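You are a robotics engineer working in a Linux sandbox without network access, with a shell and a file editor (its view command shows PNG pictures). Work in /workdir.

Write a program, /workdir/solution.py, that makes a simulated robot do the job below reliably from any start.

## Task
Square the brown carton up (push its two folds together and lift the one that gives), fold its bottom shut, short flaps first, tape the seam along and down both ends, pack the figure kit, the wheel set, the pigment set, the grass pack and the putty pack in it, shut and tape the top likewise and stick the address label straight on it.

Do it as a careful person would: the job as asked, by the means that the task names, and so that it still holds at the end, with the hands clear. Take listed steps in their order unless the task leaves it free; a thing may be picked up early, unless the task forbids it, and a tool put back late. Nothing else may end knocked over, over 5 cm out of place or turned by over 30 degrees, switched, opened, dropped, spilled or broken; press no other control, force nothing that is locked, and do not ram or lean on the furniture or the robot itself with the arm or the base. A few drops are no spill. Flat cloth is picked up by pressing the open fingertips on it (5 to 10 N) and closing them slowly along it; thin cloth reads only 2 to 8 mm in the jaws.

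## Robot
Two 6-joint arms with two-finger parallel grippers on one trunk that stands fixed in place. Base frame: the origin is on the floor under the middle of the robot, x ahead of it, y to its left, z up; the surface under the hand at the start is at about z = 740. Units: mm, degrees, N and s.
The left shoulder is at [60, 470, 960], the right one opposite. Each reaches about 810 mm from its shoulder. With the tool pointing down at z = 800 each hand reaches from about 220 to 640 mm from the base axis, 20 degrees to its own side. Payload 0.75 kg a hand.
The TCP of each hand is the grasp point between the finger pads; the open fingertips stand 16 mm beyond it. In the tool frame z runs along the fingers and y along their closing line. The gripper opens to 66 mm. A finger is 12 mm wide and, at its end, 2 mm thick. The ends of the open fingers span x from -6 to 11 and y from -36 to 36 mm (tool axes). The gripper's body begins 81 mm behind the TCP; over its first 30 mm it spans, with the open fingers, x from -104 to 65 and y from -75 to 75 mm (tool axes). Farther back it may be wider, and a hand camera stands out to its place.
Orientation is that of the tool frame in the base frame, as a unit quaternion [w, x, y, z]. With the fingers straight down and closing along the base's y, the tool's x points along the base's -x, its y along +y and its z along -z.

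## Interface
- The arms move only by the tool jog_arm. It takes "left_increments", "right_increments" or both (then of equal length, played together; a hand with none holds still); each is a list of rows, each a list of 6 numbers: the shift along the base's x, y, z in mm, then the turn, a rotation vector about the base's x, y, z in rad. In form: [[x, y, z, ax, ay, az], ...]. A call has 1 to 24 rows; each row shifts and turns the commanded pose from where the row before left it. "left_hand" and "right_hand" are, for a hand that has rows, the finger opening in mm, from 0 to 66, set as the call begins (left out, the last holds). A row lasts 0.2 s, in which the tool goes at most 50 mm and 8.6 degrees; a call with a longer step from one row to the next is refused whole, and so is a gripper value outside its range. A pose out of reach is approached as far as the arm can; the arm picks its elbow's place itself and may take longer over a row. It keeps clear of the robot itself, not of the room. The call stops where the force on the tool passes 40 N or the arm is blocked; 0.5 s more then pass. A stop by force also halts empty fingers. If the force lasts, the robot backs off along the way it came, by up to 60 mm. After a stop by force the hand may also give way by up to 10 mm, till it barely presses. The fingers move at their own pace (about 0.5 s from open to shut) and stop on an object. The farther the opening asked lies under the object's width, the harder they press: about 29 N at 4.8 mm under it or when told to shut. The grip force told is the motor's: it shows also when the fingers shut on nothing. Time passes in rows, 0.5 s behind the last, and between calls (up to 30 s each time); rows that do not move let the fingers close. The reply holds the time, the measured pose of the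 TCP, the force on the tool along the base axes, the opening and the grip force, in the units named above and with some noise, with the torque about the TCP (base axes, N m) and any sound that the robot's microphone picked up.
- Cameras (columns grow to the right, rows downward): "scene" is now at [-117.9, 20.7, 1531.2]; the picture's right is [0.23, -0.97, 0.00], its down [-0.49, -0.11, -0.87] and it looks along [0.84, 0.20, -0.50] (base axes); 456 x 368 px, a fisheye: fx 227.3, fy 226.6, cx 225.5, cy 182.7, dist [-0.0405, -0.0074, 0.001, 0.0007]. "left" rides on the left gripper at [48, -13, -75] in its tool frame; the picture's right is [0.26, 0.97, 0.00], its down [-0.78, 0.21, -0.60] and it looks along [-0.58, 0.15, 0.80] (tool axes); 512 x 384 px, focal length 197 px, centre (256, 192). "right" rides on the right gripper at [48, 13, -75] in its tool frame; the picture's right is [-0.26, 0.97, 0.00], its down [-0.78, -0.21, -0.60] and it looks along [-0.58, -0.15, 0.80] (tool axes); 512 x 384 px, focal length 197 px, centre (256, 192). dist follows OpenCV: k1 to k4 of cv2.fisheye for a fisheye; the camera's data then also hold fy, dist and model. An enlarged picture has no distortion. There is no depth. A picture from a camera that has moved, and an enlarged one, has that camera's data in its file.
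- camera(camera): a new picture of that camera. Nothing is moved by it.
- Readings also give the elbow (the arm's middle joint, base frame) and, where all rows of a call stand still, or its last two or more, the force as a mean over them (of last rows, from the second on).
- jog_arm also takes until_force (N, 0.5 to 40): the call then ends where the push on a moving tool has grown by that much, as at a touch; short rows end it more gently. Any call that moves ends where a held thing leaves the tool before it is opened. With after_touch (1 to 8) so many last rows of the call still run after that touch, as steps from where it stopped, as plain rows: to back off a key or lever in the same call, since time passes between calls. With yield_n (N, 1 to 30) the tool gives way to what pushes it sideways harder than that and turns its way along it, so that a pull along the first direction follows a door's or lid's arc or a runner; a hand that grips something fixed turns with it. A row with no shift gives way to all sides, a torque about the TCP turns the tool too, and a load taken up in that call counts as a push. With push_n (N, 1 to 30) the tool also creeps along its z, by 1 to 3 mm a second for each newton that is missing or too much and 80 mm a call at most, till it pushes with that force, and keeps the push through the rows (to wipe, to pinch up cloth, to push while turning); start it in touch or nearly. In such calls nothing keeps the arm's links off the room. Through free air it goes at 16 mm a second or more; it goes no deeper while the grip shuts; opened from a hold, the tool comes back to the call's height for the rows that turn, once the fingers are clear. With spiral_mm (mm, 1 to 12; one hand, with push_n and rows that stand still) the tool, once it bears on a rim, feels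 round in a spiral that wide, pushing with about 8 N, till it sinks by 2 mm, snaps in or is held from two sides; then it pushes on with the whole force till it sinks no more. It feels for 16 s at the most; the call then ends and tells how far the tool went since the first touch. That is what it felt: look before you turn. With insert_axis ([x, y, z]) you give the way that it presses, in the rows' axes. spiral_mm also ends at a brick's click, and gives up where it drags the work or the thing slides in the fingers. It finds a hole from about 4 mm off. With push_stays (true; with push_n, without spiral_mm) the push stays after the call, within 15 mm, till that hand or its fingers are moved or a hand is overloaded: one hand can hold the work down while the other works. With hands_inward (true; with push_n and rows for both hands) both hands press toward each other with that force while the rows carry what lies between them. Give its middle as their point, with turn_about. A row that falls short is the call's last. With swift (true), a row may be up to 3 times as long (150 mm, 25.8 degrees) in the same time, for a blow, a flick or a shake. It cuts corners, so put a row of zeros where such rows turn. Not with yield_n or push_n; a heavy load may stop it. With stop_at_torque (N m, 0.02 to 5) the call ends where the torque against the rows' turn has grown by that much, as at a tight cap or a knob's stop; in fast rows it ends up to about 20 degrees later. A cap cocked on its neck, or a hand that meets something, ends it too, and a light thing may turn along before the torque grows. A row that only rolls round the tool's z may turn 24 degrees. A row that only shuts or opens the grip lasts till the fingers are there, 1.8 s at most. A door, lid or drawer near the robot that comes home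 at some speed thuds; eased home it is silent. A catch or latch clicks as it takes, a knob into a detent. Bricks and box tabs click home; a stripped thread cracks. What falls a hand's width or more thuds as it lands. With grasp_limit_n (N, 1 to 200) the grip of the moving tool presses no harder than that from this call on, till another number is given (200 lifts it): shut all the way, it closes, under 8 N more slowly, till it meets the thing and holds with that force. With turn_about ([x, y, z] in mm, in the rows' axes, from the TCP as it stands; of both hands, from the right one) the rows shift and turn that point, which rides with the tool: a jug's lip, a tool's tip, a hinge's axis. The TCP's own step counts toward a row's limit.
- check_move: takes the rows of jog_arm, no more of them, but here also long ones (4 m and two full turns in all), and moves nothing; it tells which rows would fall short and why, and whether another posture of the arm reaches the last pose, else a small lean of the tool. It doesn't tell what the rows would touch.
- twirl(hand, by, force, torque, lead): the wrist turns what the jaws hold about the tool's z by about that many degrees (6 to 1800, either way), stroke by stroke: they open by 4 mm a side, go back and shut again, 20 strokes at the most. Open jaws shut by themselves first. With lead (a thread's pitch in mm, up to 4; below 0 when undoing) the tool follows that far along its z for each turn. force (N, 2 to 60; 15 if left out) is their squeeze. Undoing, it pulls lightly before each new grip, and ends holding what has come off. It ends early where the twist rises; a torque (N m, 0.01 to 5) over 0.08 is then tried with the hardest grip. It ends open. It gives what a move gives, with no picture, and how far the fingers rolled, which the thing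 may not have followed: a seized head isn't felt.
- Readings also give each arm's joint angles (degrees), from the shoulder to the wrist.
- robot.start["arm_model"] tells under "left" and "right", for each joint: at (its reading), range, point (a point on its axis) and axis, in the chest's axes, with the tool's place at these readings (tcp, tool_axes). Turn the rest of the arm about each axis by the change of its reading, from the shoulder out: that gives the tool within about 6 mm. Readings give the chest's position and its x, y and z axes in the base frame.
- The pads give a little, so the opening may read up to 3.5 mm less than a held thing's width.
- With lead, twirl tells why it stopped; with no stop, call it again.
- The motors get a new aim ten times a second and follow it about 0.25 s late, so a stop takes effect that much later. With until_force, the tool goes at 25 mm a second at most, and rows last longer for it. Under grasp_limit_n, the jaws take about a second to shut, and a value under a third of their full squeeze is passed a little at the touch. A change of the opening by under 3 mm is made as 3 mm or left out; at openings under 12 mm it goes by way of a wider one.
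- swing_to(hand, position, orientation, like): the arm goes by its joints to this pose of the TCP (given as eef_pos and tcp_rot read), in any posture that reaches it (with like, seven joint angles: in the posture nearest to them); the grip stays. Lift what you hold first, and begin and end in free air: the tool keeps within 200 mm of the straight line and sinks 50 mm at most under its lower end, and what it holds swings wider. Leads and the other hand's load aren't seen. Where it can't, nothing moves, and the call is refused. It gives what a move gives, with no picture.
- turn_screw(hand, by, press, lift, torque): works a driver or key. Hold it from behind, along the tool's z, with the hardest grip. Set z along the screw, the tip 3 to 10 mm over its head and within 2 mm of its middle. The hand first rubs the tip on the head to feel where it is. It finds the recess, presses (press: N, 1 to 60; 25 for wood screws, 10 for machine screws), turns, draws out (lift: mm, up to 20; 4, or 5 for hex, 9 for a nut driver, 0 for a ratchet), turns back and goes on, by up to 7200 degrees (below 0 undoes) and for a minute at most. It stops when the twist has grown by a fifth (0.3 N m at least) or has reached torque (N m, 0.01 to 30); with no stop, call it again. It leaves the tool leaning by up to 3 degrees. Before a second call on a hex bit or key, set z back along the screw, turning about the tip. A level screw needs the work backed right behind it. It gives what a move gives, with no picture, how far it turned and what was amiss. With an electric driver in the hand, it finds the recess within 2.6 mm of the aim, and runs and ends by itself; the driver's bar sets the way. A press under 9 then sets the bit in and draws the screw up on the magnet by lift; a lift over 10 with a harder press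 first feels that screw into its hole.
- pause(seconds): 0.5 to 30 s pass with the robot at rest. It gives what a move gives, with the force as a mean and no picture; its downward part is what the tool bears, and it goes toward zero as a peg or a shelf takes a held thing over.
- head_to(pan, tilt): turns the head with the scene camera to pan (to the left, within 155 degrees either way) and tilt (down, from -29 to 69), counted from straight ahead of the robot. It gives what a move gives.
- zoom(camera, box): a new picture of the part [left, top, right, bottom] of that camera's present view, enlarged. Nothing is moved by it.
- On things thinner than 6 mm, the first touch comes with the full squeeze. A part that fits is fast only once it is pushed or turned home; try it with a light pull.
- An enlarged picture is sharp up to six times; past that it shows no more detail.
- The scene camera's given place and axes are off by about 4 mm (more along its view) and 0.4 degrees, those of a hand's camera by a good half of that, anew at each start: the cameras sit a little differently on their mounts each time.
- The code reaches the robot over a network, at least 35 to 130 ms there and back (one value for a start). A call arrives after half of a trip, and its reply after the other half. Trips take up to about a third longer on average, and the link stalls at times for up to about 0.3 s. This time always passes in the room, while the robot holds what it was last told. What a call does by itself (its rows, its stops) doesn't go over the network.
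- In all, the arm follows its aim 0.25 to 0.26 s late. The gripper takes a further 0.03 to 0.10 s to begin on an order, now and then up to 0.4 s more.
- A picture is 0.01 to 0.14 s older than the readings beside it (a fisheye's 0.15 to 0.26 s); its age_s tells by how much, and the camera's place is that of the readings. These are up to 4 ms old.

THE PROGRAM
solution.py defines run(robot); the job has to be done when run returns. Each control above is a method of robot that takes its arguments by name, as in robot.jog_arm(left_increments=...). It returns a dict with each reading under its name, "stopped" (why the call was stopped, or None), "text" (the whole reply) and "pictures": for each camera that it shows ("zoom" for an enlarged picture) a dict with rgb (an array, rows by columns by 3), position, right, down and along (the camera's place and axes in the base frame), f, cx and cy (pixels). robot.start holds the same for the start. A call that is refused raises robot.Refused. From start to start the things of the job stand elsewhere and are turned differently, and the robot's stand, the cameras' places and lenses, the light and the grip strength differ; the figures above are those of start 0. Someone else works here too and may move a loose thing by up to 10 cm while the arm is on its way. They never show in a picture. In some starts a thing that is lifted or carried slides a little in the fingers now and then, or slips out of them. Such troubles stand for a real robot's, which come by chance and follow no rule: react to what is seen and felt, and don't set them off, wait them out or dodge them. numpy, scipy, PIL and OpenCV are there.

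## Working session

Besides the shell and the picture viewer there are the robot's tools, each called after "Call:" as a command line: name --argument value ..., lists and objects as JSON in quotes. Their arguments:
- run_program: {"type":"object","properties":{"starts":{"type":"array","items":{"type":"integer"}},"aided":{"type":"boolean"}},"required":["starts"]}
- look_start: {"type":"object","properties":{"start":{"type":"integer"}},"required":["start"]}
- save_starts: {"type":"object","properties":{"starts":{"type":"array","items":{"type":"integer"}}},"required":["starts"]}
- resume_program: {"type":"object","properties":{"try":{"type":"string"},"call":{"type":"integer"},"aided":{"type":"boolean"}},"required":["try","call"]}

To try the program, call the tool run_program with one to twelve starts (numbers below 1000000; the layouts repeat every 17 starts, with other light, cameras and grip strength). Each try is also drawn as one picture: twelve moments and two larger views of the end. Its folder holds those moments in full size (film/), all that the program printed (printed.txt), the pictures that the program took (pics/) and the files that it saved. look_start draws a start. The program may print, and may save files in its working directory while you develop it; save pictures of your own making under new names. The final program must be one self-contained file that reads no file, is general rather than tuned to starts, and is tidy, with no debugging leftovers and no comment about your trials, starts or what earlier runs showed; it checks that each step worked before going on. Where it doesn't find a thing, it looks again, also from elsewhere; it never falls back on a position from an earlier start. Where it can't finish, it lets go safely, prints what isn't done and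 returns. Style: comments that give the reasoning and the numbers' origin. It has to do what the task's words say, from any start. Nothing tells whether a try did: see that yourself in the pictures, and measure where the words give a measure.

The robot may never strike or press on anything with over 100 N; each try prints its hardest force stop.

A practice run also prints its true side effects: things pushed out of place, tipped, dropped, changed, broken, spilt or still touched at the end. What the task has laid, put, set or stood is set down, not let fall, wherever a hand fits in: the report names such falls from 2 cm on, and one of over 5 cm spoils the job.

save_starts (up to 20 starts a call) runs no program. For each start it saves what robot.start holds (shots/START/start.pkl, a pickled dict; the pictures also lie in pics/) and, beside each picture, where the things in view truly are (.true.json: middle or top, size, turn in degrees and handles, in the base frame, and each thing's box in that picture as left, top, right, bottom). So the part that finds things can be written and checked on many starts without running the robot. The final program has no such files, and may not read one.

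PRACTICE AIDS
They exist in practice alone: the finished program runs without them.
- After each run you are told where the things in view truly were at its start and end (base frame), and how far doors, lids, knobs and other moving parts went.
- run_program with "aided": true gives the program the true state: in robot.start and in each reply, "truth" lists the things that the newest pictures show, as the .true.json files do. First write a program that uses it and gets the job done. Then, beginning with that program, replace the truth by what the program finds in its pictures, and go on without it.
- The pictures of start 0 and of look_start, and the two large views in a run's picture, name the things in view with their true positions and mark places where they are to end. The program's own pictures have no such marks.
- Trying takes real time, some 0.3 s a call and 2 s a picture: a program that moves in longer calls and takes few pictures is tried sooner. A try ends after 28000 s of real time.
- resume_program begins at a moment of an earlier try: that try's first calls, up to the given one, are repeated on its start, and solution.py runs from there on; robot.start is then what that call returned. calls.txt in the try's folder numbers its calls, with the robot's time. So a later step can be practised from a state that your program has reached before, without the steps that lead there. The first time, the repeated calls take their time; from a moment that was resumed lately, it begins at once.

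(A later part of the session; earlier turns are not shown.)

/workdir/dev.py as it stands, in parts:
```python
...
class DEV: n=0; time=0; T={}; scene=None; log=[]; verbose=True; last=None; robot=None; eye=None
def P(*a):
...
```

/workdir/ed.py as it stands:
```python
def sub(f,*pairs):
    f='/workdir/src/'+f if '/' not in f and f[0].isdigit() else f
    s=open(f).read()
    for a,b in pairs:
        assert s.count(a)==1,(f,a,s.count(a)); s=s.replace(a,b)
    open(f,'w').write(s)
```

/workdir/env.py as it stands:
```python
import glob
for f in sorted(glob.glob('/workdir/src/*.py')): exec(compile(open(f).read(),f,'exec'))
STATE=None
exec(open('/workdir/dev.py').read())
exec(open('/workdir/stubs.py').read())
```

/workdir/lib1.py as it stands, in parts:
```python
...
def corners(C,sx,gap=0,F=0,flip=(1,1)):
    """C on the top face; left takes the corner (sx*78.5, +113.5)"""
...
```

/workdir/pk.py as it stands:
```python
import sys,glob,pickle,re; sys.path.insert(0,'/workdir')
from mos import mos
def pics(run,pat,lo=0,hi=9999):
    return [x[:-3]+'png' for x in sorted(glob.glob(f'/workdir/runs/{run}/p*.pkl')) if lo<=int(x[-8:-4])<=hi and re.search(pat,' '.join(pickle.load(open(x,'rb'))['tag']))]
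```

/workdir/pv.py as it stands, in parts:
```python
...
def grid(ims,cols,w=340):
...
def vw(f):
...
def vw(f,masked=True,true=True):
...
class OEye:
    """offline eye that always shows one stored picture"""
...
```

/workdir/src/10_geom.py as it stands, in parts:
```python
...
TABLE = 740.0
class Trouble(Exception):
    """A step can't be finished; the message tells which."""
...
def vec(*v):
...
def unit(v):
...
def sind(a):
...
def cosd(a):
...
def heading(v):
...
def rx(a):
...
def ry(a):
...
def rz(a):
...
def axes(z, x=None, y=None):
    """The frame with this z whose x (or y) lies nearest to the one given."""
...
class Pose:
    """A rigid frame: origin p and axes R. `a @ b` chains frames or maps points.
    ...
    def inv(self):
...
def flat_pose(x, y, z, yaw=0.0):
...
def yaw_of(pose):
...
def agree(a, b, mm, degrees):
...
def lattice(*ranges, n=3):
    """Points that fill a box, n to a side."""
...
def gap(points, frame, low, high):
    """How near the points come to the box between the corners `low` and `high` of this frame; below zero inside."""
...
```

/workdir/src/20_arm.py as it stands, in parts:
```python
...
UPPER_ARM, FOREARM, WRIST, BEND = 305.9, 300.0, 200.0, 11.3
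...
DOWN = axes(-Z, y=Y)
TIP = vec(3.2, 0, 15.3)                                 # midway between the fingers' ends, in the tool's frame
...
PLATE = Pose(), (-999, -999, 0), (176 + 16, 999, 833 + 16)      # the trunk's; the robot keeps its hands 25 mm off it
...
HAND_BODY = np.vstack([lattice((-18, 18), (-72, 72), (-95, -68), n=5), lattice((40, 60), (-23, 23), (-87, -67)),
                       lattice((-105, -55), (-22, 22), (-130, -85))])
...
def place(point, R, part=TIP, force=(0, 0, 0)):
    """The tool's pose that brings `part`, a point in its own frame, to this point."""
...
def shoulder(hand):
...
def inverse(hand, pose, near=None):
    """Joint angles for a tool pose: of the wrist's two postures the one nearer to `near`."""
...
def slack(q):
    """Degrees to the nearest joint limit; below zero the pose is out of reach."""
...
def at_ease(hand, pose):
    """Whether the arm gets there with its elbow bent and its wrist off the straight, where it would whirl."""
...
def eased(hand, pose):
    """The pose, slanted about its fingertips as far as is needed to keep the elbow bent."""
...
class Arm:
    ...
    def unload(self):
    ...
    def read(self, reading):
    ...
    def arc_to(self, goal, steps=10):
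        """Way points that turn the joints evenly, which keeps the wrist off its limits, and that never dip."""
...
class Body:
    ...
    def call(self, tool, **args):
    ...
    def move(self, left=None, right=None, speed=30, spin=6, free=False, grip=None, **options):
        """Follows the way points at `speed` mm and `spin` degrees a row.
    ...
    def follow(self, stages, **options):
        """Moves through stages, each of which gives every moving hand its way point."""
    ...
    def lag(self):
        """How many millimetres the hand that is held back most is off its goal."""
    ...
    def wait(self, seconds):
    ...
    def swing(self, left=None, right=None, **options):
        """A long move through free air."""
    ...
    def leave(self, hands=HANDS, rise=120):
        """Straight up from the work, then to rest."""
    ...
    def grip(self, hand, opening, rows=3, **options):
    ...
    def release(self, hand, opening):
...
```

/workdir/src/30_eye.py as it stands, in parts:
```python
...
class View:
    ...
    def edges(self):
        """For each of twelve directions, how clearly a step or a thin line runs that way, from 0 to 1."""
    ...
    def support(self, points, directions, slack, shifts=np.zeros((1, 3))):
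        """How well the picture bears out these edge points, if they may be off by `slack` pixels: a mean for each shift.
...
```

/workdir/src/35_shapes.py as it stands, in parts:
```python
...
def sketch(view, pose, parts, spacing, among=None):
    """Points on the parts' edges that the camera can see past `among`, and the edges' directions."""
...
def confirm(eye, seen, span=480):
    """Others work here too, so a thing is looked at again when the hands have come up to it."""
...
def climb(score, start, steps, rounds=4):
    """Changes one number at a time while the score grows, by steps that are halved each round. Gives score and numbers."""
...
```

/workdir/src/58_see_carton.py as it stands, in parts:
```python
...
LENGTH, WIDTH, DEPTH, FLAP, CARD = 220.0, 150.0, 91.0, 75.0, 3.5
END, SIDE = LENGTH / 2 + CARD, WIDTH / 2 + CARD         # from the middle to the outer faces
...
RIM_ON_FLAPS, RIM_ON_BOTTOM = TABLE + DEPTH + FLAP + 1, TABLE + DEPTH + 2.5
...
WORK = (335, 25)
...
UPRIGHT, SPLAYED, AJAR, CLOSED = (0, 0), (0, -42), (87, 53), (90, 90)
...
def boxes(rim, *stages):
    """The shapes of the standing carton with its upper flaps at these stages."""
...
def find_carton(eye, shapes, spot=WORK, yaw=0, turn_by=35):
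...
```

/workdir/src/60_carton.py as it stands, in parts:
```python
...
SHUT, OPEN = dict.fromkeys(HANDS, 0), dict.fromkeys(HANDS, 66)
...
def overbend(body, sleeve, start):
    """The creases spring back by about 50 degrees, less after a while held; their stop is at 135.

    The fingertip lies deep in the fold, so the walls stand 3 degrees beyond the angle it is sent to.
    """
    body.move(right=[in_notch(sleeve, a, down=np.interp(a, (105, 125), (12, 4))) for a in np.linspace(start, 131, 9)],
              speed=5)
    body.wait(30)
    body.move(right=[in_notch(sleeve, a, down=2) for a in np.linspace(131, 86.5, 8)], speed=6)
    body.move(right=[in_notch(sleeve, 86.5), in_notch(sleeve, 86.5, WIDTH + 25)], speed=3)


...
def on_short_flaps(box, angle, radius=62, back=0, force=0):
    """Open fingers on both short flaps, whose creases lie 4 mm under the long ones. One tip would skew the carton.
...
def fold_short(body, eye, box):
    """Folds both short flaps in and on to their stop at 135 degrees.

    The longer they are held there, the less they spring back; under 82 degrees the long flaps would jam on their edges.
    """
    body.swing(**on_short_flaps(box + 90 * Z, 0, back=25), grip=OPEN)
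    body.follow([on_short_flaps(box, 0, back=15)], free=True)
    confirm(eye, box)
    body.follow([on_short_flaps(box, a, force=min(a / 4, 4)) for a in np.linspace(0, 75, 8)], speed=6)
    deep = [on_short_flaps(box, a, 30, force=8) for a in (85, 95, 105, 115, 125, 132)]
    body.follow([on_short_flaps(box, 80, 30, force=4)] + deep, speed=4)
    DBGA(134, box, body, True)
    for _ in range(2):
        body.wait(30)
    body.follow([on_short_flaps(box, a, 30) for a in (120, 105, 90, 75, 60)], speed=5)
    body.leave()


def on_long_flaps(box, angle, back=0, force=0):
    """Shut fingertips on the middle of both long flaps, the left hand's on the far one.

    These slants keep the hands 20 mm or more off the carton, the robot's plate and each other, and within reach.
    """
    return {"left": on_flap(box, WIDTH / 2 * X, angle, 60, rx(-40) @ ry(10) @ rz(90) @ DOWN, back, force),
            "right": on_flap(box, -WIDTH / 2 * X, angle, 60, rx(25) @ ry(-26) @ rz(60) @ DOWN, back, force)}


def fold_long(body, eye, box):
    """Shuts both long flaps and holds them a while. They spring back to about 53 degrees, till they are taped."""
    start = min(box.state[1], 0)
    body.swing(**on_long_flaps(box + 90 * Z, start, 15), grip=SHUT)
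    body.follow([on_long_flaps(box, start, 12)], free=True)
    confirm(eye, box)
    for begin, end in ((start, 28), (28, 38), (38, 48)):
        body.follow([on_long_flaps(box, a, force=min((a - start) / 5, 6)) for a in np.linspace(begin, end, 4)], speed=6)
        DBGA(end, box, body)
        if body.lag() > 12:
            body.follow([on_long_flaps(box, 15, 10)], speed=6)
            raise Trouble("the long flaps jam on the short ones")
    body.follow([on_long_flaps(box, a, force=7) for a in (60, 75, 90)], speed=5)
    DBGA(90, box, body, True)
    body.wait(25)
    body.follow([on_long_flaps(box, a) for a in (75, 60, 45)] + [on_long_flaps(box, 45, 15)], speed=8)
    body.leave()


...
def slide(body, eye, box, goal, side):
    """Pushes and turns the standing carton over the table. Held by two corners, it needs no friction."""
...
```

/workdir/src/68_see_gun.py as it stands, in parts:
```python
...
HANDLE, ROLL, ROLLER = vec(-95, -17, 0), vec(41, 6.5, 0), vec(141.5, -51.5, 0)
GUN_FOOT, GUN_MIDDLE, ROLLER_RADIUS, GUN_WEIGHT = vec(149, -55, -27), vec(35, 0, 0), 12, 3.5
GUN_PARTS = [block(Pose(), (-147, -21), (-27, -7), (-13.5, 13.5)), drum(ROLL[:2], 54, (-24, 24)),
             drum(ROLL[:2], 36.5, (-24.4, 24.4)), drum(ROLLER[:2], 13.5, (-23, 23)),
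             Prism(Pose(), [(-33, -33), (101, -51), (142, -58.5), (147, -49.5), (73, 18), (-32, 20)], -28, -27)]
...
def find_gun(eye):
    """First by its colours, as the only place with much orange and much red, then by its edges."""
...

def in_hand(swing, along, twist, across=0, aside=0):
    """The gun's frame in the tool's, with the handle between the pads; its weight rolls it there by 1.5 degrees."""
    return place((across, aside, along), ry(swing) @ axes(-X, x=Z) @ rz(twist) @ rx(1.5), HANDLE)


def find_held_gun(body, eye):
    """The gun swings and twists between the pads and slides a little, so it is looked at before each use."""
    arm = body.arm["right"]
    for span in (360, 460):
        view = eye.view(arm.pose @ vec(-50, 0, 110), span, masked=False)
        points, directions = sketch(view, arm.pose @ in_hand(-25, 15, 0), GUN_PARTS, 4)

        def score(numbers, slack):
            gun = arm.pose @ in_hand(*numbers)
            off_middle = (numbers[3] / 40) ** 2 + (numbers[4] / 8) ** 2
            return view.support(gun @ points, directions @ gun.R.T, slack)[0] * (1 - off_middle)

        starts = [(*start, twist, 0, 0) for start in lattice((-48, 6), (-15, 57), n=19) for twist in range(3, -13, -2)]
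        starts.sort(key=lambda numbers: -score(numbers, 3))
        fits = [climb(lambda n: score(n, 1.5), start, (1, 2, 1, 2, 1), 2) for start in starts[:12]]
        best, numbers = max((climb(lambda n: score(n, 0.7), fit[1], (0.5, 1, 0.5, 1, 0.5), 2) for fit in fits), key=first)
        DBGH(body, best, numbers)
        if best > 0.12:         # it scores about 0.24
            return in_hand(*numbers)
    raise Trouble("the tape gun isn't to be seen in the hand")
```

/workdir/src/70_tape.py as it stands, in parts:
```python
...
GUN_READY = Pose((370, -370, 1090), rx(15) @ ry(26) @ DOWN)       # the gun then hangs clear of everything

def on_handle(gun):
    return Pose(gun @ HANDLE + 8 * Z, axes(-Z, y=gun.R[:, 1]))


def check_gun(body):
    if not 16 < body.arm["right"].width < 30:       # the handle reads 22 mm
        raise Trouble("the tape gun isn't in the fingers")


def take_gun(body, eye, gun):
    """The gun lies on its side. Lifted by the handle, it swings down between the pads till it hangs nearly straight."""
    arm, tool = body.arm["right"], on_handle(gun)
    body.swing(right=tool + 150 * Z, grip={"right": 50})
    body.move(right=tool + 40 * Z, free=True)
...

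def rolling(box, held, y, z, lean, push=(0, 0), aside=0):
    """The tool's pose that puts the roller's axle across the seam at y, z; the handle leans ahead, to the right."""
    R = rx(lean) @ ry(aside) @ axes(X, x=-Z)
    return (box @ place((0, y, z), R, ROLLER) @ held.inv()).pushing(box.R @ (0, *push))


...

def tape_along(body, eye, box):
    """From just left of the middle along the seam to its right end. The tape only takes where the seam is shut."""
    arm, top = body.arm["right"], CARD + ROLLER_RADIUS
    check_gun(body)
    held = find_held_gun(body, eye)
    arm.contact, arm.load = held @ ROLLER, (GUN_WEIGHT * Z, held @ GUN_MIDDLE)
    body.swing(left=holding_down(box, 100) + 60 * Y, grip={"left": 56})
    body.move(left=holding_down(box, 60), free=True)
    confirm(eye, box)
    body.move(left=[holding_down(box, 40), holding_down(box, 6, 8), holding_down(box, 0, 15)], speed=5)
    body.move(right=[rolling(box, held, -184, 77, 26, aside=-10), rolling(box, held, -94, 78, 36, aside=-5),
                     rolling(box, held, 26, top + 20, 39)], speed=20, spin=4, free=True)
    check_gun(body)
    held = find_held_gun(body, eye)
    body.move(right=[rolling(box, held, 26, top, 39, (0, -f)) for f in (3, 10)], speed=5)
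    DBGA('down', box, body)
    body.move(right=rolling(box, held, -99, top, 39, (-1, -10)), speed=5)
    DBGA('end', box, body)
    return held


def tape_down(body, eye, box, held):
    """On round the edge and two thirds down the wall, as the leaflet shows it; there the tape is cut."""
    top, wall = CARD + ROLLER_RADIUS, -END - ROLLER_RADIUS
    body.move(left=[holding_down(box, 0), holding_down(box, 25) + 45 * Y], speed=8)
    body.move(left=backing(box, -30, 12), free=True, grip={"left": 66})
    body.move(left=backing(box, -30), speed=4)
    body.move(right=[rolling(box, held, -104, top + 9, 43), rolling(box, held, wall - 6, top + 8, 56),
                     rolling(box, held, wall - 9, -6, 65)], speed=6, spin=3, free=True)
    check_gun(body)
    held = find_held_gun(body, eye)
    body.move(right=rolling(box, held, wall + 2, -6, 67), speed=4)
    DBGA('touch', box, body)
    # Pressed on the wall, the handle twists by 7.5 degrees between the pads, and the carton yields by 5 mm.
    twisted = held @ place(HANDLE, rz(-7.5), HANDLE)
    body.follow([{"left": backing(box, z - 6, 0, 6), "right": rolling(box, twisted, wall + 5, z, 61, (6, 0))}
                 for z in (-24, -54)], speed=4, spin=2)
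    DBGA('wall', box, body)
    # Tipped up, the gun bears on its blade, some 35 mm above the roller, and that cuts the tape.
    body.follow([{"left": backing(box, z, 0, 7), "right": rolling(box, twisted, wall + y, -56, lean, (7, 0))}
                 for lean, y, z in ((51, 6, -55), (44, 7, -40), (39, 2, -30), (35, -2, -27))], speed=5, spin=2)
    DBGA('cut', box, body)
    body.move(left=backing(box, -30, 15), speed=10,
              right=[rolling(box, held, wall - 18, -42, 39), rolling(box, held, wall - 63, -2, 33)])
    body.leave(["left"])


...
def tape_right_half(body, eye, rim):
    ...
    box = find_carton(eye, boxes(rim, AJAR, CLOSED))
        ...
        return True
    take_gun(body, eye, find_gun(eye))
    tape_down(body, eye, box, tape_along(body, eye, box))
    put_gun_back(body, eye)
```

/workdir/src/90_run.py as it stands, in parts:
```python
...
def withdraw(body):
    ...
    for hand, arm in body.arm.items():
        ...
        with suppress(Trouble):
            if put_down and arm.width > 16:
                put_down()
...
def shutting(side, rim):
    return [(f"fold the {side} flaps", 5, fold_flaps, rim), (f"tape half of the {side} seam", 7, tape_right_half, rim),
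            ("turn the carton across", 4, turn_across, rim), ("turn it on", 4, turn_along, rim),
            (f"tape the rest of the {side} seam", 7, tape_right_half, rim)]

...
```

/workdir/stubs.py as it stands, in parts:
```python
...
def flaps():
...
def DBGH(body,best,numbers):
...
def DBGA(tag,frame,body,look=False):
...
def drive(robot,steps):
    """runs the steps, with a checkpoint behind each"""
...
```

```bash
cd /workdir; cat > e2.py <<'E'
def q(b,tag):
    r=b.call('zoom',camera='scene',box=[100,20,340,260]); P(tag,flaps())
def exp(b,eye):
    box=find_carton(eye,boxes(RIM_ON_FLAPS,UPRIGHT))
    b.swing(**on_short_flaps(box + 90 * Z, 0, back=25), grip=OPEN)
    b.follow([on_short_flaps(box, 0, back=15)], free=True)
    b.follow([on_short_flaps(box, a, force=min(a / 4, 4)) for a in np.linspace(0, 75, 8)], speed=6)
    b.follow([on_short_flaps(box, 80, 30, force=4)], speed=4)
    for F,t in((8,2),(8,5),(8,20),(14,20),(20,20)):
        b.follow([on_short_flaps(box, a, 30, force=f) for a,f in ((85,4),(95,8),(105,8),(115,8),(125,8),(132,F))], speed=4)
        b.wait(t); q(b,(F,t,'held')); DBGA('',box,b)
        b.follow([on_short_flaps(box, a, 30) for a in (120, 105, 90, 75, 70)], speed=5); q(b,'  rest')
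    b.wait(20); q(b,'later')
    b.leave()
def run(robot):
    DEV.verbose=False
    drive(robot,[exp])
E
python3 mk.py e2.py 087_start1 s03_stand_up
```

```text
runs/087_start1/ck_s03_stand_up.pkl call 196
```

Call:
resume_program --try "087_start1" --call 196 --aided true

```text
start 1: the program ran to its end; ended at 519 s after 34 calls; force stops 0; side effects: none; picture: runs/088_start1/film.png
truly, at the start (base frame, mm): brown carton middle [296.0, -192.0, 742.0], turned -74.0 degrees; figure kit middle [328.0, 159.0, 753.0], turned 107.0 degrees; brown carton inside top [257.0, -203.0, 819.0], turned -74.0 degrees; wheel set middle [406.0, 25.0, 755.0], turned -173.0 degrees; pigment set middle [435.0, 175.0, 757.0], turned 162.0 degrees; grass pack middle [490.0, 75.0, 752.0], turned -94.0 degrees; putty pack middle [569.0, 68.0, 754.0], turned 56.0 degrees; address label middle [582.0, -83.0, 815.0], turned -117.0 degrees; brown carton left top flap middle [363.0, -137.0, 748.0], turned to 0.0 degrees (shut 90.0, open 0.0); brown carton front top flap middle [376.0, -169.0, 742.0], turned to -0.0 degrees (shut 90.0, open 0.0); brown carton left wall middle [286.0, -159.0, 748.0], turned to 2.0 degrees (shut 90.0, open 0.0); brown carton back top flap middle [418.0, -313.0, 751.0], turned to 0.0 degrees (shut 90.0, open 0.0); brown carton back wall middle [337.0, -336.0, 751.0], turned to 178.0 degrees (shut 90.0, open 0.0); brown carton left bottom flap middle [209.0, -181.0, 748.0], turned to 0.0 degrees (shut 90.0, open 0.0); brown carton front bottom flap middle [215.0, -216.0, 742.0], turned to -0.0 degrees (shut 90.0, open 0.0); brown carton back bottom flap middle [256.0, -360.0, 751.0], turned to 0.0 degrees (shut 90.0, open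 0.0)
truly, at the end (base frame, mm): brown carton middle [254.0, 24.0, 861.0], turned -91.0 degrees; figure kit middle [424.0, 556.0, 753.0], turned 180.0 degrees; brown carton inside top [331.0, 23.0, 901.0], turned -91.0 degrees; wheel set middle [543.0, 366.0, 755.0], turned 180.0 degrees; pigment set middle [542.0, 605.0, 757.0], turned 179.0 degrees; grass pack middle [541.0, 485.0, 752.0], turned 0.0 degrees; putty pack middle [420.0, 436.0, 754.0], turned 179.0 degrees; address label middle [582.0, -83.0, 815.0], turned -117.0 degrees; brown carton left bottom flap middle [331.0, 97.0, 908.0], turned to 83.4 degrees (shut 90.0, open 0.0); brown carton left wall middle [332.0, 135.0, 861.0], turned to 89.5 degrees (shut 90.0, open 0.0); brown carton front bottom flap middle [254.0, 24.0, 945.0], turned to 0.0 degrees (shut 90.0, open 0.0); brown carton right bottom flap middle [330.0, -51.0, 908.0], turned to 83.3 degrees (shut 90.0, open 0.0); brown carton right wall middle [330.0, -89.0, 861.0], turned to 89.5 degrees (shut 90.0, open 0.0); brown carton back bottom flap middle [408.0, 21.0, 945.0], turned to 0.0 degrees (shut 90.0, open 0.0); red tape gun middle [411.0, -526.0, 769.0], turned 1.0 degrees; brown carton left top flap middle [332.0, 135.0, 782.0], turned to 0.0 degrees (shut 90.0, open 0.0)
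truly, parts that move: brown carton left top flap turns from 90 (shut) to 0 (open) degrees: 0 at the start, 0 to 0 on the way, 0 at the end; brown carton front top flap turns from 90 (shut) to 0 (open) degrees: -0 at the start, -0.6 to 0.1 on the way, -0.6 at the end; brown carton left wall turns from 90 (shut) to 0 (open) degrees: 2 at the start, 2 to 133.2 on the way, 89.5 at the end; brown carton back top flap turns from 90 (shut) to 0 (open) degrees: 0 at the start, 0 to 0.8 on the way, 0.8 at the end; brown carton back wall turns from 90 (shut) to 0 (open) degrees: 178 at the start, 46.8 to 178 on the way, 90.5 at the end; brown carton left bottom flap turns from 90 (shut) to 0 (open) degrees: 0 at the start, 0 to 137.6 on the way, 83.4 at the end; brown carton front bottom flap turns from 90 (shut) to 0 (open) degrees: -0 at the start, -0 to -0 on the way, 0 at the end; brown carton back bottom flap turns from 90 (shut) to 0 (open) degrees: 0 at the start, 0 to 0 on the way, 0 at the end
```

```bash
cd /workdir; ./G 088
```

```text
== 088_start1
197 see carton 0.18 (0, 0) [341. 26. 907.] -0.3 err [7.9 5. ] 0.7 lw=91.1
204 (8, 2, 'held') lB=136.2 lw=90.2 rB=137.5
204 L [1.5 84.8 -21.2] e [1.5 2.6 -3.3] F [1. -6. 6.] R [1.2 -84.1 -22.3] e [1.2 -1.8 -4.3] F [1. 4. 9.]
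206 rest lB=77.0 lw=90.1 rB=77.9
209 (8, 5, 'held') lB=137.5 lw=90.0 rB=137.5
209 L [2.8 85.7 -21.8] e [2.7 3.5 -3.9] F [1. -4. 8.] R [1.5 -83.8 -22.1] e [1.5 -1.6 -4.2] F [-1. 5. 6.]
211 rest lB=82.5 lw=89.8 rB=82.7
214 (8, 20, 'held') lB=137.2 lw=89.7 rB=137.1
214 L [2.9 85.5 -21.7] e [2.8 3.2 -3.8] F [-1. -4. 7.] R [2.1 -83.1 -22. ] e [2. -1.1 -4.2] F [1. 5. 8.]
216 rest lB=82.9 lw=89.6 rB=82.9
219 (14, 20, 'held') lB=137.6 lw=89.6 rB=137.5
219 L [3.2 86.2 -22. ] e [3.1 3.9 -4.1] F [0. -7. 11.] R [1.9 -83.9 -20.9] e [1.9 -1.8 -3. ] F [-1. 8. 11.]
221 rest lB=83.4 lw=89.5 rB=83.2
224 (20, 20, 'held') lB=137.6 lw=89.5 rB=137.6
224 L [2.4 85.8 -22.4] e [2.3 3.6 -4.5] F [2. -14. 13.] R [2.1 -84. -20.6] e [2.1 -1.9 -2.7] F [-0. 14. 13.]
226 rest lB=83.4 lw=89.5 rB=83.3
228 later lB=83.4 lw=89.5 rB=83.3
230 CK exp t=519
230 ALL DONE
```

```bash
cd /workdir; cat > e2.py <<'E'
def q(b,tag):
    r=b.call('zoom',camera='scene',box=[100,20,340,260]); P(tag,flaps(),DEV.T['brown carton']['yaw'])
def exp(b,eye):
    box=find_carton(eye,boxes(RIM_ON_FLAPS,(85,0)))
    b.swing(**on_long_flaps(box + 90 * Z, 0, 15), grip=SHUT)
    b.follow([on_long_flaps(box, 0, 12)], free=True)
    b.follow([on_long_flaps(box, a, force=a/5) for a in (0,8,16,24)], speed=6); DBGA(24,box,b); q(b,'')
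    for F in (7,9,11,13,15):
        b.follow([on_long_flaps(box, 26, force=F)], speed=6); b.wait(1); DBGA(F,box,b); q(b,'')
        if DEV.T['brown carton front bottom flap']['now']>36: break
    b.follow([on_long_flaps(box, a, force=7) for a in (45,60, 75, 90)], speed=5); DBGA(90,box,b); q(b,'')
def run(robot):
    DEV.verbose=False
    drive(robot,[exp])
E
python3 mk.py e2.py 088_start1 exp
```

```text
runs/088_start1/ck_exp.pkl call 230
```

Call:
resume_program --try "088_start1" --call 230 --aided true

```text
start 1: the program ran to its end; ended at 542 s after 17 calls; force stops 0; side effects: show carton back bottom is still touched; show carton front bottom is still touched; picture: runs/089_start1/film.png
truly, at the start (base frame, mm): brown carton middle [296.0, -192.0, 742.0], turned -74.0 degrees; figure kit middle [328.0, 159.0, 753.0], turned 107.0 degrees; brown carton inside top [257.0, -203.0, 819.0], turned -74.0 degrees; wheel set middle [406.0, 25.0, 755.0], turned -173.0 degrees; pigment set middle [435.0, 175.0, 757.0], turned 162.0 degrees; grass pack middle [490.0, 75.0, 752.0], turned -94.0 degrees; putty pack middle [569.0, 68.0, 754.0], turned 56.0 degrees; address label middle [582.0, -83.0, 815.0], turned -117.0 degrees; brown carton left top flap middle [363.0, -137.0, 748.0], turned to 0.0 degrees (shut 90.0, open 0.0); brown carton front top flap middle [376.0, -169.0, 742.0], turned to -0.0 degrees (shut 90.0, open 0.0); brown carton left wall middle [286.0, -159.0, 748.0], turned to 2.0 degrees (shut 90.0, open 0.0); brown carton back top flap middle [418.0, -313.0, 751.0], turned to 0.0 degrees (shut 90.0, open 0.0); brown carton back wall middle [337.0, -336.0, 751.0], turned to 178.0 degrees (shut 90.0, open 0.0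); brown carton left bottom flap middle [209.0, -181.0, 748.0], turned to 0.0 degrees (shut 90.0, open 0.0); brown carton front bottom flap middle [215.0, -216.0, 742.0], turned to -0.0 degrees (shut 90.0, open 0.0); brown carton back bottom flap middle [256.0, -360.0, 751.0], turned to 0.0 degrees (shut 90.0, open 0.0)
truly, at the end (base frame, mm): brown carton middle [250.0, 19.0, 861.0], turned -88.0 degrees; figure kit middle [424.0, 556.0, 753.0], turned 180.0 degrees; brown carton inside top [327.0, 21.0, 901.0], turned -88.0 degrees; wheel set middle [543.0, 366.0, 755.0], turned 180.0 degrees; pigment set middle [542.0, 605.0, 757.0], turned 179.0 degrees; grass pack middle [541.0, 485.0, 752.0], turned 0.0 degrees; putty pack middle [420.0, 436.0, 754.0], turned 179.0 degrees; address label middle [582.0, -83.0, 815.0], turned -117.0 degrees; brown carton back bottom flap middle [365.0, 22.0, 907.0], turned to 89.7 degrees (shut 90.0, open 0.0); brown carton front bottom flap middle [288.0, 20.0, 907.0], turned to 90.3 degrees (shut 90.0, open 0.0); brown carton left bottom flap middle [325.0, 94.0, 903.0], turned to 90.0 degrees (shut 90.0, open 0.0); brown carton right bottom flap middle [329.0, -53.0, 903.0], turned to 90.0 degrees (shut 90.0, open 0.0); brown carton back wall middle [404.0, 23.0, 861.0], turned to 90.2 degrees (shut 90.0, open 0.0); brown carton left wall middle [324.0, 132.0, 861.0], turned to 89.8 degrees (shut 90.0, open 0.0); brown carton right wall middle [330.0, -91.0, 861.0], turned to 89.8 degrees (shut 90.0, open 0.0); brown carton back top flap middle [404.0, 23.0, 778.0], turned to -0.2 degrees (shut 90.0, open 0.0)
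truly, parts that move: brown carton left top flap turns from 90 (shut) to 0 (open) degrees: 0 at the start, 0 to 0 on the way, 0 at the end; brown carton front top flap turns from 90 (shut) to 0 (open) degrees: -0 at the start, -0 to -0 on the way, -0 at the end; brown carton left wall turns from 90 (shut) to 0 (open) degrees: 2 at the start, 2 to 91.1 on the way, 89.8 at the end; brown carton back top flap turns from 90 (shut) to 0 (open) degrees: 0 at the start, -0.2 to 0.1 on the way, -0.2 at the end; brown carton back wall turns from 90 (shut) to 0 (open) degrees: 178 at the start, 88.9 to 178 on the way, 90.2 at the end; brown carton left bottom flap turns from 90 (shut) to 0 (open) degrees: 0 at the start, 0 to 137.6 on the way, 90 at the end; brown carton front bottom flap turns from 90 (shut) to 0 (open) degrees: -0 at the start, -0 to 90.3 on the way, 90.3 at the end; brown carton back bottom flap turns from 90 (shut) to 0 (open) degrees: 0 at the start, 0 to 89.7 on the way, 89.7 at the end
```

```bash
cd /workdir; ./G 089
```

```text
== 089_start1
232 see carton 0.26 (85, 0) [339. 27. 907.] 0.0 err [8.1 4.4] 1.0 lB=83.4 lw=89.5 rB=83.3
235 24 L [64.3 6.6 50.1] e [8.1 6.5 -7.1] F [19. -8. 1.] R [-61.1 3. 56.9] e [-5.5 2.8 -0.1] F [-10. -12. -0.]
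236 bB=19.0 fB=20.3 lB=83.8 lw=89.2 rB=83.5 -88.0
238 7 L [61.1 6. 50.4] e [6.7 5.9 -6.2] F [8. 1. -0.] R [-55.8 2.2 54.5] e [-2.3 2.1 -1.7] F [-11. -8. 1.]
239 bB=20.4 fB=27.1 lB=84.3 lw=89.7 rB=83.4 -88.0
241 9 L [57.3 3. 51.3] e [3. 3. -5.2] F [12. -2. 0.] R [-53.4 0.6 53.2] e [0.2 0.7 -3. ] F [-12. -10. -1.]
242 bB=24.8 fB=29.8 lB=84.8 lw=89.7 rB=84.0 -88.0
244 11 L [47.6 -3.6 50.7] e [-6.4 -3.8 -5.8] F [13. -4. -0.] R [-40.1 -4.6 53.1] e [13.3 -4.4 -3.1] F [-7. -1. 3.]
245 bB=30.9 fB=40.4 lB=86.4 lw=89.6 rB=85.6 -89.0
246 90 L [17.7 0.8 6.5] e [2.7 0.8 -0.4] F [5. -4. 8.] R [-16.5 -0.8 5.6] e [-1.6 -0.7 -0.9] F [-1. -0. 9.]
247 bB=89.3 fB=90.3 lB=90.0 lw=89.8 rB=90.0 -88.0
247 CK exp t=542
247 ALL DONE
```

```bash
cd /workdir
cat > t.py <<'E'
exec(open('pv.py').read())
ims=[]
for n in (293,303,326):
    f=f'/workdir/runs/087_start1/p{n:04d}.png'; k,v=vw(f,masked=False)
    a=k['arms']['right']; tool=Pose(a[0],a[1]); t=k['T']['red tape gun']; print(n,a[3],tool.inv()@t['centre'],tool.inv()@t['handles'][0],t['tilt'],t['yaw'])
    ims.append(v.rgb)
grid(ims,3,400)
E
python3 t.py; awk '$1>=298 && $1<=333' runs/087_start1/log.txt | grep ">>"
```

```text
293 21.6 [-35.5  12.  102.8] [ 6.6 -4.3 19.8] 90 90.0
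303 21.6 [-32.1   9.9  99.8] [ 9.8 -5.9 15.2] 66 -6.0
326 18.8 [-28.2  12.2  99.3] [-13.3  -1.8   6.5] 106 158.0
```

View /workdir/v/a.png

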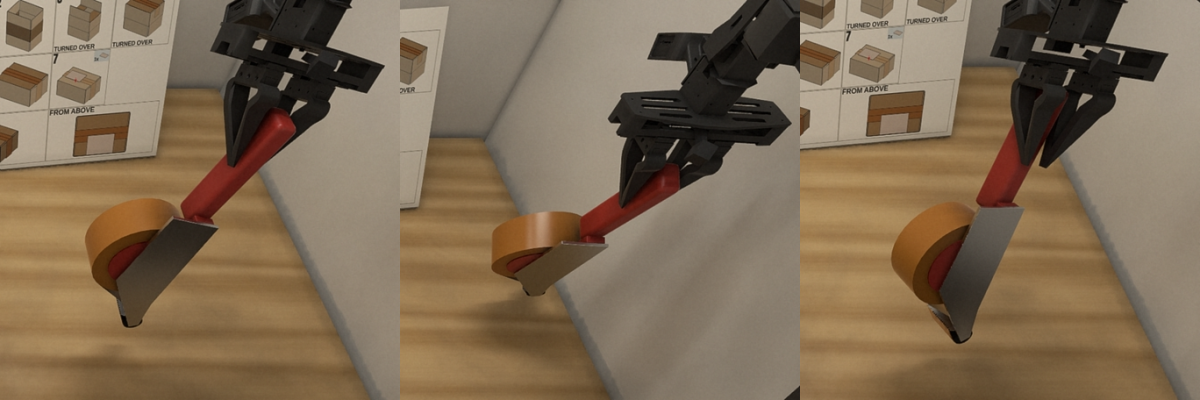

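```bash
cd /workdir; cat > t.py <<'E'
exec(open('pv.py').read())
def poses(box,held):
    top,wall=CARD+ROLLER_RADIUS,-END-ROLLER_RADIUS; tw=held @ place(HANDLE, rz(-7.5), HANDLE)
    R=lambda *a,**k: rolling(box,held,*a,**k)
    return dict(w1=R(-184,77,26,aside=-10),w2=R(-94,78,36,aside=-5),w3=R(26,top+20,39),dn=R(26,top,39),end=R(-99,top,39),e1=R(-104,top+9,43),e2=R(wall-6,top+8,56),e3=R(wall-9,-6,65),
      t=R(wall+2,-6,67),wl=rolling(box,tw,wall+5,-54,61),cut=rolling(box,tw,wall-2,-56,35),o1=R(wall-18,-42,39),o2=R(wall-63,-2,33))
import collections
for rim in (RIM_ON_FLAPS,RIM_ON_BOTTOM):
  W=collections.defaultdict(list)
  for sw,al,tws,yaw,dx,dy in itertools.product((-30,-12),(5,28),(2,-6),(-5,5),(-15,15),(-15,15)):
    for n,p in poses(flat_pose(WORK[0]+dx,WORK[1]+dy,rim,yaw),in_hand(sw,al,tws)).items():
        q=inverse('right',p); d=np.linalg.norm(p@(-WRIST*Z)-shoulder('right'))
        W[n].append((d,slack(q),99 if q is None else q[4],gap(p@HAND_BODY,*PLATE),sw,yaw,*(q if q is not None else [0]*6)))
  for n,a in W.items():
    a=np.array(a); i=a[:,1].argmin(); print(int(rim),n,'d %.0f..%.0f'%(a[:,0].min(),a[:,0].max()),'bad %d'%(a[:,1]<1.5).sum(),'slack %.0f'%a[:,1].min(),'q5 %.0f'%a[:,2].min(),'plate %.0f'%a[:,3].min(),a[i,4:].round())
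E
python3 t.py
```

```text
907 w1 d 482..596 bad 8 slack -7 q5 92 plate 387 [-30.   5.  26.  20.  32.  40. 133.  42.]
907 w2 d 475..601 bad 2 slack -1 q5 83 plate 362 [-30.   5.  27.  29.  26.  51. 127.  45.]
907 w3 d 497..628 bad 5 slack -90 q5 74 plate 321 [-30.   5.   0.   0.   0.   0.   0.   0.]
907 dn d 484..617 bad 2 slack -90 q5 70 plate 302 [-30.   5.   0.   0.   0.   0.   0.   0.]
907 end d 428..573 bad 0 slack 5 q5 79 plate 298 [-30.   5.  20.  22.  54.  46. 121.  21.]
907 e1 d 412..561 bad 0 slack 6 q5 80 plate 291 [-30.   5.  16.  20.  59.  48. 120.  16.]
907 e2 d 345..512 bad 0 slack 7 q5 85 plate 233 [-30.   5.   1.  18.  80.  56. 119. -12.]
907 e3 d 293..477 bad 0 slack 9 q5 85 plate 166 [-30.   5.  -4.  23.  89.  55. 117. -29.]
907 t d 287..473 bad 0 slack 9 q5 84 plate 158 [-30.   5.  -3.  24.  91.  56. 117. -31.]
907 wl d 275..463 bad 0 slack 13 q5 79 plate 136 [-30.   5.  -1.  26.  93.  57. 113. -35.]
907 cut d 372..530 bad 0 slack 15 q5 71 plate 233 [-30.   5.  17.  19.  73.  44. 111.   7.]
907 o1 d 375..532 bad 0 slack 11 q5 77 plate 243 [-30.   5.  14.  18.  71.  40. 115.   7.]
907 o2 d 421..566 bad 2 slack -1 q5 88 plate 301 [-30.   5.  13.  20.  57.  39. 127.  16.]
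833 w1 d 419..544 bad 0 slack 10 q5 79 plate 314 [-30.   5.  22.   7.  67.  31. 116.  23.]
833 w2 d 417..554 bad 0 slack 13 q5 72 plate 290 [-30.   5.  23.  15.  64.  41. 113.  22.]
833 w3 d 451..590 bad 0 slack 17 q5 63 plate 253 [-30.   5.  36.  38.  38.  47. 109.  34.]
833 dn d 440..581 bad 0 slack 20 q5 60 plate 235 [-30.   5.  36.  36.  44.  46. 106.  30.]
833 end d 378..534 bad 0 slack 16 q5 69 plate 230 [-30.   5.  20.  20.  71.  41. 110.  10.]
833 e1 d 362..523 bad 0 slack 16 q5 71 plate 223 [-30.   5.  16.  19.  75.  43. 110.   5.]
833 e2 d 302..481 bad 0 slack 14 q5 77 plate 168 [-30.   5.   1.  21.  89.  51. 112. -23.]
833 e3 d 266..457 bad 0 slack 15 q5 78 plate 112 [-30.   5.  -4.  30.  94.  51. 111. -39.]
833 t d 263..454 bad 0 slack 16 q5 77 plate 107 [-30.   5.  -3.  31.  95.  53. 110. -40.]
833 wl d 260..450 bad 0 slack 19 q5 74 plate 90 [-30.   5.  -1.  34.  96.  54. 107. -44.]
833 cut d 329..498 bad 0 slack 25 q5 63 plate 169 [-30.   5.  17.  21.  84.  41. 101.  -2.]
833 o1 d 330..499 bad 0 slack 22 q5 67 plate 178 [-30.   5.  14.  20.  83.  37. 104.  -2.]
833 o2 d 368..526 bad 0 slack 12 q5 78 plate 232 [-30.   5.  13.  18.  73.  34. 114.   5.]
```

```bash
cd /workdir; cat > t.py <<'E'
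exec(open('pv.py').read())
top,wall=CARD+ROLLER_RADIUS,-END-ROLLER_RADIUS
C=[(flat_pose(WORK[0]+dx,WORK[1]+dy,RIM_ON_FLAPS,yaw),in_hand(sw,al,tws)) for sw,al,tws,yaw,dx,dy in itertools.product((-29,-12),(6,28),(2,-6),(-8,3),(-15,9),(-15,9))]
def worst(*a,**k):
    P=[rolling(b,h,*a,**k) for b,h in C]
    return round(min(slack(inverse('right',p)) for p in P)),round(max(np.linalg.norm(p@(-WRIST*Z)-shoulder('right')) for p in P))
for nm,y,z in (('w1',-184,77),('w2',-94,78),('w2b',-94,70),('w3',26,top+20),('dn',26,top),('o2',wall-63,-2)):
    print(nm,{(l,a):worst(y,z,l,aside=a) for l in ((26,33,39) if nm in('w1','o2') else (36,39,43)) for a in ((-10,-5,0,5) if nm[:2] in('w1','w2') else (0,))})
print(inverse('right',GUN_READY))
E
python3 t.py
```

```text
w1 {(26, -10): (-2, 582), (26, -5): (-12, 603), (26, 0): (-90, 624), (26, 5): (-90, 644), (33, -10): (3, 554), (33, -5): (-4, 577), (33, 0): (-12, 599), (33, 5): (-90, 621), (39, -10): (5, 530), (39, -5): (-1, 554), (39, 0): (-7, 577), (39, 5): (-15, 600)}
w2 {(36, -10): (11, 563), (36, -5): (4, 585), (36, 0): (-90, 608), (36, 5): (-90, 631), (39, -10): (14, 548), (39, -5): (7, 571), (39, 0): (-1, 595), (39, 5): (-90, 618), (43, -10): (16, 528), (43, -5): (9, 553), (43, 0): (3, 577), (43, 5): (-5, 602)}
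w2b {(36, -10): (13, 557), (36, -5): (6, 580), (36, 0): (-4, 603), (36, 5): (-90, 626), (39, -10): (15, 542), (39, -5): (8, 566), (39, 0): (1, 590), (39, 5): (-90, 613), (43, -10): (17, 523), (43, -5): (11, 547), (43, 0): (4, 572), (43, 5): (-4, 597)}
w3 {(36, 0): (-90, 627), (39, 0): (-90, 612), (43, 0): (15, 591)}
dn {(36, 0): (-90, 616), (39, 0): (12, 600), (43, 0): (18, 580)}
o2 {(26, 0): (0, 571), (33, 0): (3, 546), (39, 0): (5, 527)}
[  7.7   8.1  79.   18.8 116.5   9.1]
```

```bash
cd /workdir; python3 - <<'E'
from ed import sub
sub('60_carton.py',
('''    The longer they are held there, the less they spring back; under 82 degrees the long flaps would jam on their edges.
''','''    Held there for 20 s they spring back to 83 degrees, which is as flat as they will lie by themselves.
'''),
('''    deep = [on_short_flaps(box, a, 30, force=8) for a in (85, 95, 105, 115, 125, 132)]
''','''    deep = [on_short_flaps(box, a, 30, force=8 if a < 130 else 13) for a in (85, 95, 105, 115, 125, 134)]
'''),
('''    for _ in range(2):
        body.wait(30)
''','''    body.wait(30)
'''),
('''WIDTH / 2 * X, angle, 60, rx(-40)''','''WIDTH / 2 * X, angle, 63, rx(-40)'''),
('''WIDTH / 2 * X, angle, 60, rx(25)''','''WIDTH / 2 * X, angle, 61, rx(25)'''),
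('''    for begin, end in ((start, 28), (28, 38), (38, 48)):
        body.follow([on_long_flaps(box, a, force=min((a - start) / 5, 6)) for a in np.linspace(begin, end, 4)], speed=6)
        DBGA(end, box, body)
        if body.lag() > 12:
            body.follow([on_long_flaps(box, 15, 10)], speed=6)
            raise Trouble("the long flaps jam on the short ones")
    body.follow([on_long_flaps(box, a, force=7) for a in (60, 75, 90)], speed=5)
''','''    body.follow([on_long_flaps(box, a, force=min((a - start) / 4, 6)) for a in np.linspace(start, 22, 7)], speed=6)
    # Here they bind on the short flaps' corners. They creep over these under about 11 N, so the push grows till they do.
    for force in np.arange(7.5, 19, 1.5):
        body.follow([on_long_flaps(box, 28, force=force)], speed=6)
        body.wait(1)
        far, near = (box.inv() @ (arm.pose @ TIP) for arm in body.arm.values())
        if far[0] - near[0] < 97:       # both stand at about 33 degrees
            break
    else:
        body.follow([on_long_flaps(box, 22), on_long_flaps(box, 10, 10)], speed=6)
        raise Trouble("the long flaps jam on the short ones")
    DBGA(force, box, body)
    body.follow([on_long_flaps(box, a, force=7) for a in (45, 60, 75, 90)], speed=5)
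'''))
sub('68_see_gun.py',
('''def in_hand(swing, along, twist, across=0, aside=0):''','''def in_hand(swing, along, twist, across=0, aside=0, roll=0):'''),
('''rz(twist) @ rx(1.5), HANDLE)''','''rz(twist) @ rx(roll + 1.5), HANDLE)'''))
s=open('src/68_see_gun.py').read()
s=s[:s.index('def find_held_gun')]+'''def find_held_gun(body, eye):
    """The gun swings and twists between the pads and may slide, so it is looked at before each use.

    Gives its frame in the tool's, and whether it sits squarely between the pads.
    """
    arm = body.arm["right"]
    view = eye.view(arm.pose @ vec(-50, 0, 110), 360, masked=False)

    def score(numbers, slack):
        gun = arm.pose @ in_hand(*numbers)
        off_middle = ((numbers[3:] / vec(70, 12, 80)) ** 2).sum()
        return view.support(gun @ points, directions @ gun.R.T, slack)[0] * (1 - off_middle)

    best = 0, vec(-25, 15, 0, 0, 0, 0)
    for across, roll in ((0, 0), (-14, 0), (14, 0), (-14, 15), (-14, -15), (14, 15), (14, -15)):
        points, directions = sketch(view, arm.pose @ in_hand(-25, 15, 0, roll=roll), GUN_PARTS, 4)
        starts = [vec(*start, twist, across, 0, roll) for start in lattice((-48, 6), (-15, 57), n=19)
                  for twist in range(3, -13, -2)]
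        starts.sort(key=lambda numbers: -score(numbers, 3))
        steps = vec(1, 2, 1, 2, 1, 3 * bool(across))
        fits = [climb(lambda numbers: score(numbers, 1.5), start, steps, 2) for start in starts[:12]]
        best = max([best] + [climb(lambda numbers: score(numbers, 0.7), fit, steps / 2, 2) for _, fit in fits], key=first)
        if best[0] > 0.17:      # in plain view it scores about 0.24
            break
    DBGH(body, *best)
    return in_hand(*best[1]), best[0] > 0.12 and abs(best[1][3]) < 9
'''
open('src/68_see_gun.py','w').write(s)
s=open('src/70_tape.py').read()
a=s.index('def on_handle'); b=s.index('def rolling')
s=s[:a]+'''def on_handle(gun, pitch=0):
    return place(gun @ HANDLE, axes(-Z, y=gun.R[:, 1]) @ ry(pitch), 8 * Z)


def check_gun(body):
    if not 14 < body.arm["right"].width < 32:       # the handle reads 22 mm
        raise Trouble("the tape gun isn't in the fingers")


def topple_gun(body, eye, gun):
    """A gun that stands on edge after a fall is pushed at the top of its roll till it lies on its plate again."""
    roll, side = gun @ ROLL, unit(gun.R[:, 2] * (1, 1, 0))
    R = rz(heading(roll - shoulder("right"))) @ DOWN
    start, end = (eased("right", place(vec(*roll[:2], TABLE + 88) + way * side, R)) for way in (50, -45))
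    body.swing(right=start + 120 * Z, grip={"right": 0})
    confirm(eye, gun)
    body.move(right=start, speed=15, free=True)
    body.move(right=end, speed=5)
    body.leave(["right"])


def take_gun(body, eye, gun):
    """The gun lies on its side. Lifted by the handle, it swings down between the pads till it hangs nearly straight."""
    grips = (on_handle(gun, pitch) for pitch in (0, 12, -12, 24, -24, 36, -36, 48, -48))
    tool = next((t for t in grips if at_ease("right", t) and gap(t @ HAND_BODY, *PLATE) > 0), None)
    if tool is None:
        raise Trouble("the tape gun lies out of reach")
    arm = body.arm["right"]
    body.swing(right=tool + 150 * Z, grip={"right": 50})
    body.move(right=tool + 40 * Z, free=True)
    confirm(eye, gun)
    body.move(right=tool, speed=10)
    body.grip("right", 0, rows=5, grasp_limit_n=200)
    check_gun(body)
    eye.gun_home = eye.gun_home or gun      # should it fall, it still belongs here
    arm.put_down = lambda: put_gun_back(body, eye)
    arm.load = GUN_WEIGHT * Z, vec(-55, 17, 118)
    level = axes(Z, x=gun.R[:, 0])
    body.move(right=[eased("right", on_handle(gun) + level @ way) for way in ((20, 0, 112), (80, 0, 212), (100, 30, 312))],
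              speed=15)
    body.move(right=arm.arc_to(GUN_READY), spin=4, free=True)
    if gun.state == "upside down":      # it has swung the wrong way; tilted on, its weight brings it round
        body.move(right=[Pose(GUN_READY.p, ry(22) @ GUN_READY.R) - 70 * Z, GUN_READY], speed=10, spin=3, free=True)
    check_gun(body)
    held, square = find_held_gun(body, eye)
    if not square:
        raise Trouble("the tape gun has slid in the fingers")
    arm.contact, arm.load = held @ ROLLER, (GUN_WEIGHT * Z, held @ GUN_MIDDLE)
    return held


def put_gun_back(body, eye):
    """Stands the gun on its roller's end where that lay, and lowers the handle on an arc about it."""
    arm, gun = body.arm["right"], eye.gun_home
    tool = on_handle(gun)
    body.move(right=GUN_READY, speed=20, spin=4, free=True)
    body.move(right=tool + gun.R @ (140, 0, 292), speed=20, spin=4, free=True)
    check_gun(body)
    foot = find_held_gun(body, eye)[0] @ GUN_FOOT
    radius, hang = np.hypot(foot[0], foot[2]), heading((-foot[0], foot[2]))

    def leaning(angle, rise=-1):
        return place(gun @ (GUN_FOOT + 11 * X) + rise * Z, tool.R, vec(-radius * cosd(angle), foot[1], radius * sind(angle)))

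    body.move(right=leaning(hang, 15), speed=15, free=True)
    body.move(right=leaning(hang, 2), speed=5)
    arm.unload()
    body.move(right=[leaning(a) for a in np.linspace(hang, 9, 9)], speed=10)
    body.release("right", 50)
    body.leave(["right"])


'''+s[b:]
open('src/70_tape.py','w').write(s)
sub('70_tape.py',
('''def tape_along(body, eye, box):''','''def tape_along(body, eye, box, held):'''),
('''    arm, top = body.arm["right"], CARD + ROLLER_RADIUS
    check_gun(body)
    held = find_held_gun(body, eye)
    arm.contact, arm.load = held @ ROLLER, (GUN_WEIGHT * Z, held @ GUN_MIDDLE)
''','''    top = CARD + ROLLER_RADIUS
'''),
('''    body.move(right=[rolling(box, held, -184, 77, 26, aside=-10), rolling(box, held, -94, 78, 36, aside=-5),
                     rolling(box, held, 26, top + 20, 39)], speed=20, spin=4, free=True)
    check_gun(body)
    held = find_held_gun(body, eye)
''','''    check_gun(body)
    body.move(right=[rolling(box, held, -184, 77, 32, aside=-13), rolling(box, held, -94, 75, 39, aside=-9),
                     rolling(box, held, 26, top + 20, 43)], speed=20, spin=4, free=True)
    check_gun(body)
    held, square = find_held_gun(body, eye)
    if not square:
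        body.move(right=rolling(box, held, -184, 77, 32, aside=-13), speed=20, spin=4)
        raise Trouble("the tape gun has slid in the fingers")
'''),
('''    check_gun(body)
    held = find_held_gun(body, eye)
    body.move(right=rolling(box, held, wall + 2''','''    check_gun(body)
    held, _ = find_held_gun(body, eye)      # the tape is on, so there is no taking the gun anew
    body.move(right=rolling(box, held, wall + 2'''),
('''rolling(box, held, wall - 63, -2, 33)''','''rolling(box, held, wall - 63, -2, 39, aside=-5)'''),
('''    take_gun(body, eye, find_gun(eye))
    tape_down(body, eye, box, tape_along(body, eye, box))
''','''    spot = flat_pose(WORK[0] - 3, WORK[1] - 3, rim, -2)     # farther out or round, the right arm can't follow the seam
    if not agree(box, spot, 14, 6):
        return slide(body, eye, box, spot, 1 if yaw_of(box) < 0 else -1)
    gun = find_gun(eye)
    if abs(gun.R[2, 2]) < 0.5:
        return topple_gun(body, eye, gun)
    held = tape_along(body, eye, box, take_gun(body, eye, gun))
    tape_down(body, eye, box, held)
'''))
sub('90_run.py',('''seam", 7, tape_right_half, rim),
''','''seam", 10, tape_right_half, rim),
'''),('''seam", 7, tape_right_half, rim)]''','''seam", 10, tape_right_half, rim)]'''),("arm.width > 16","arm.width > 14"))
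E
cat > t.py <<'E'
exec(open('pv.py').read())
import time
class B: pass
for r,n in (('087_start1',293),('087_start1',303),('087_start1',326),('087_start1',332),('087_start0',285),('087_start0',295)):
    f=f'/workdir/runs/{r}/p{n:04d}.png'; e=OEye(f,False); b=B(); a=B(); k=e.k['arms']['right']; a.pose=Pose(k[0],k[1]); b.arm={'right':a}
    t=time.time(); h,sq=find_held_gun(b,e); print(sq,round(time.time()-t,1))
for x,y,yaw in itertools.product((347,454),(-432,-544),(-17,7)):
    gun=flat_pose(x,y,769,yaw); print(x,y,yaw,[(p,round(gap(on_handle(gun,p)@HAND_BODY,*PLATE)),at_ease('right',on_handle(gun,p))) for p in(0,12,-12)])
print(inverse('right',Pose(GUN_READY.p, ry(22) @ GUN_READY.R) - 70 * Z))
E
python3 t.py
```

```text
   held 0.26 [-26.8  12.    0.2   0.    0.5   0. ] [7.8 1.4 3.4]
True 1.8
   held 0.22 [-25.5   8.    0.8   1.    0.    0. ] [5.9 6.5 4.8]
True 1.7
   held 0.20 [ -9.5  -2.5  -0.5 -23.5   0.5  -7.5] [17.8  3.6  1. ]
False 2.6
   held 0.20 [-10.8  -2.5  -1.  -20.5   0.5  -6.8] [21.5  2.4  5.6]
False 2.8
   held 0.25 [-23.8  14.5   0.    0.    0.5   0. ] [ 4.4 -3.4  1.6]
True 1.6
   held 0.24 [-15.   16.5   0.5  -1.    0.    0. ] [1.6 3.  0.7]
True 1.7
347 -432 -17 [(0, -5, np.True_), (12, 13, np.True_), (-12, -19, np.False_)]
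347 -432 7 [(0, 0, np.True_), (12, 18, np.True_), (-12, -14, np.False_)]
347 -544 -17 [(0, -5, np.True_), (12, 13, np.True_), (-12, -19, np.False_)]
347 -544 7 [(0, 0, np.True_), (12, 18, np.True_), (-12, -14, np.False_)]
454 -432 -17 [(0, 102, np.True_), (12, 118, np.True_), (-12, 84, np.True_)]
454 -432 7 [(0, 107, np.True_), (12, 124, np.True_), (-12, 89, np.True_)]
454 -544 -17 [(0, 102, np.True_), (12, 118, np.True_), (-12, 84, np.True_)]
454 -544 7 [(0, 107, np.True_), (12, 124, np.True_), (-12, 89, np.True_)]
[  6.7  21.8  81.2  22.  122.4  10.2]
```

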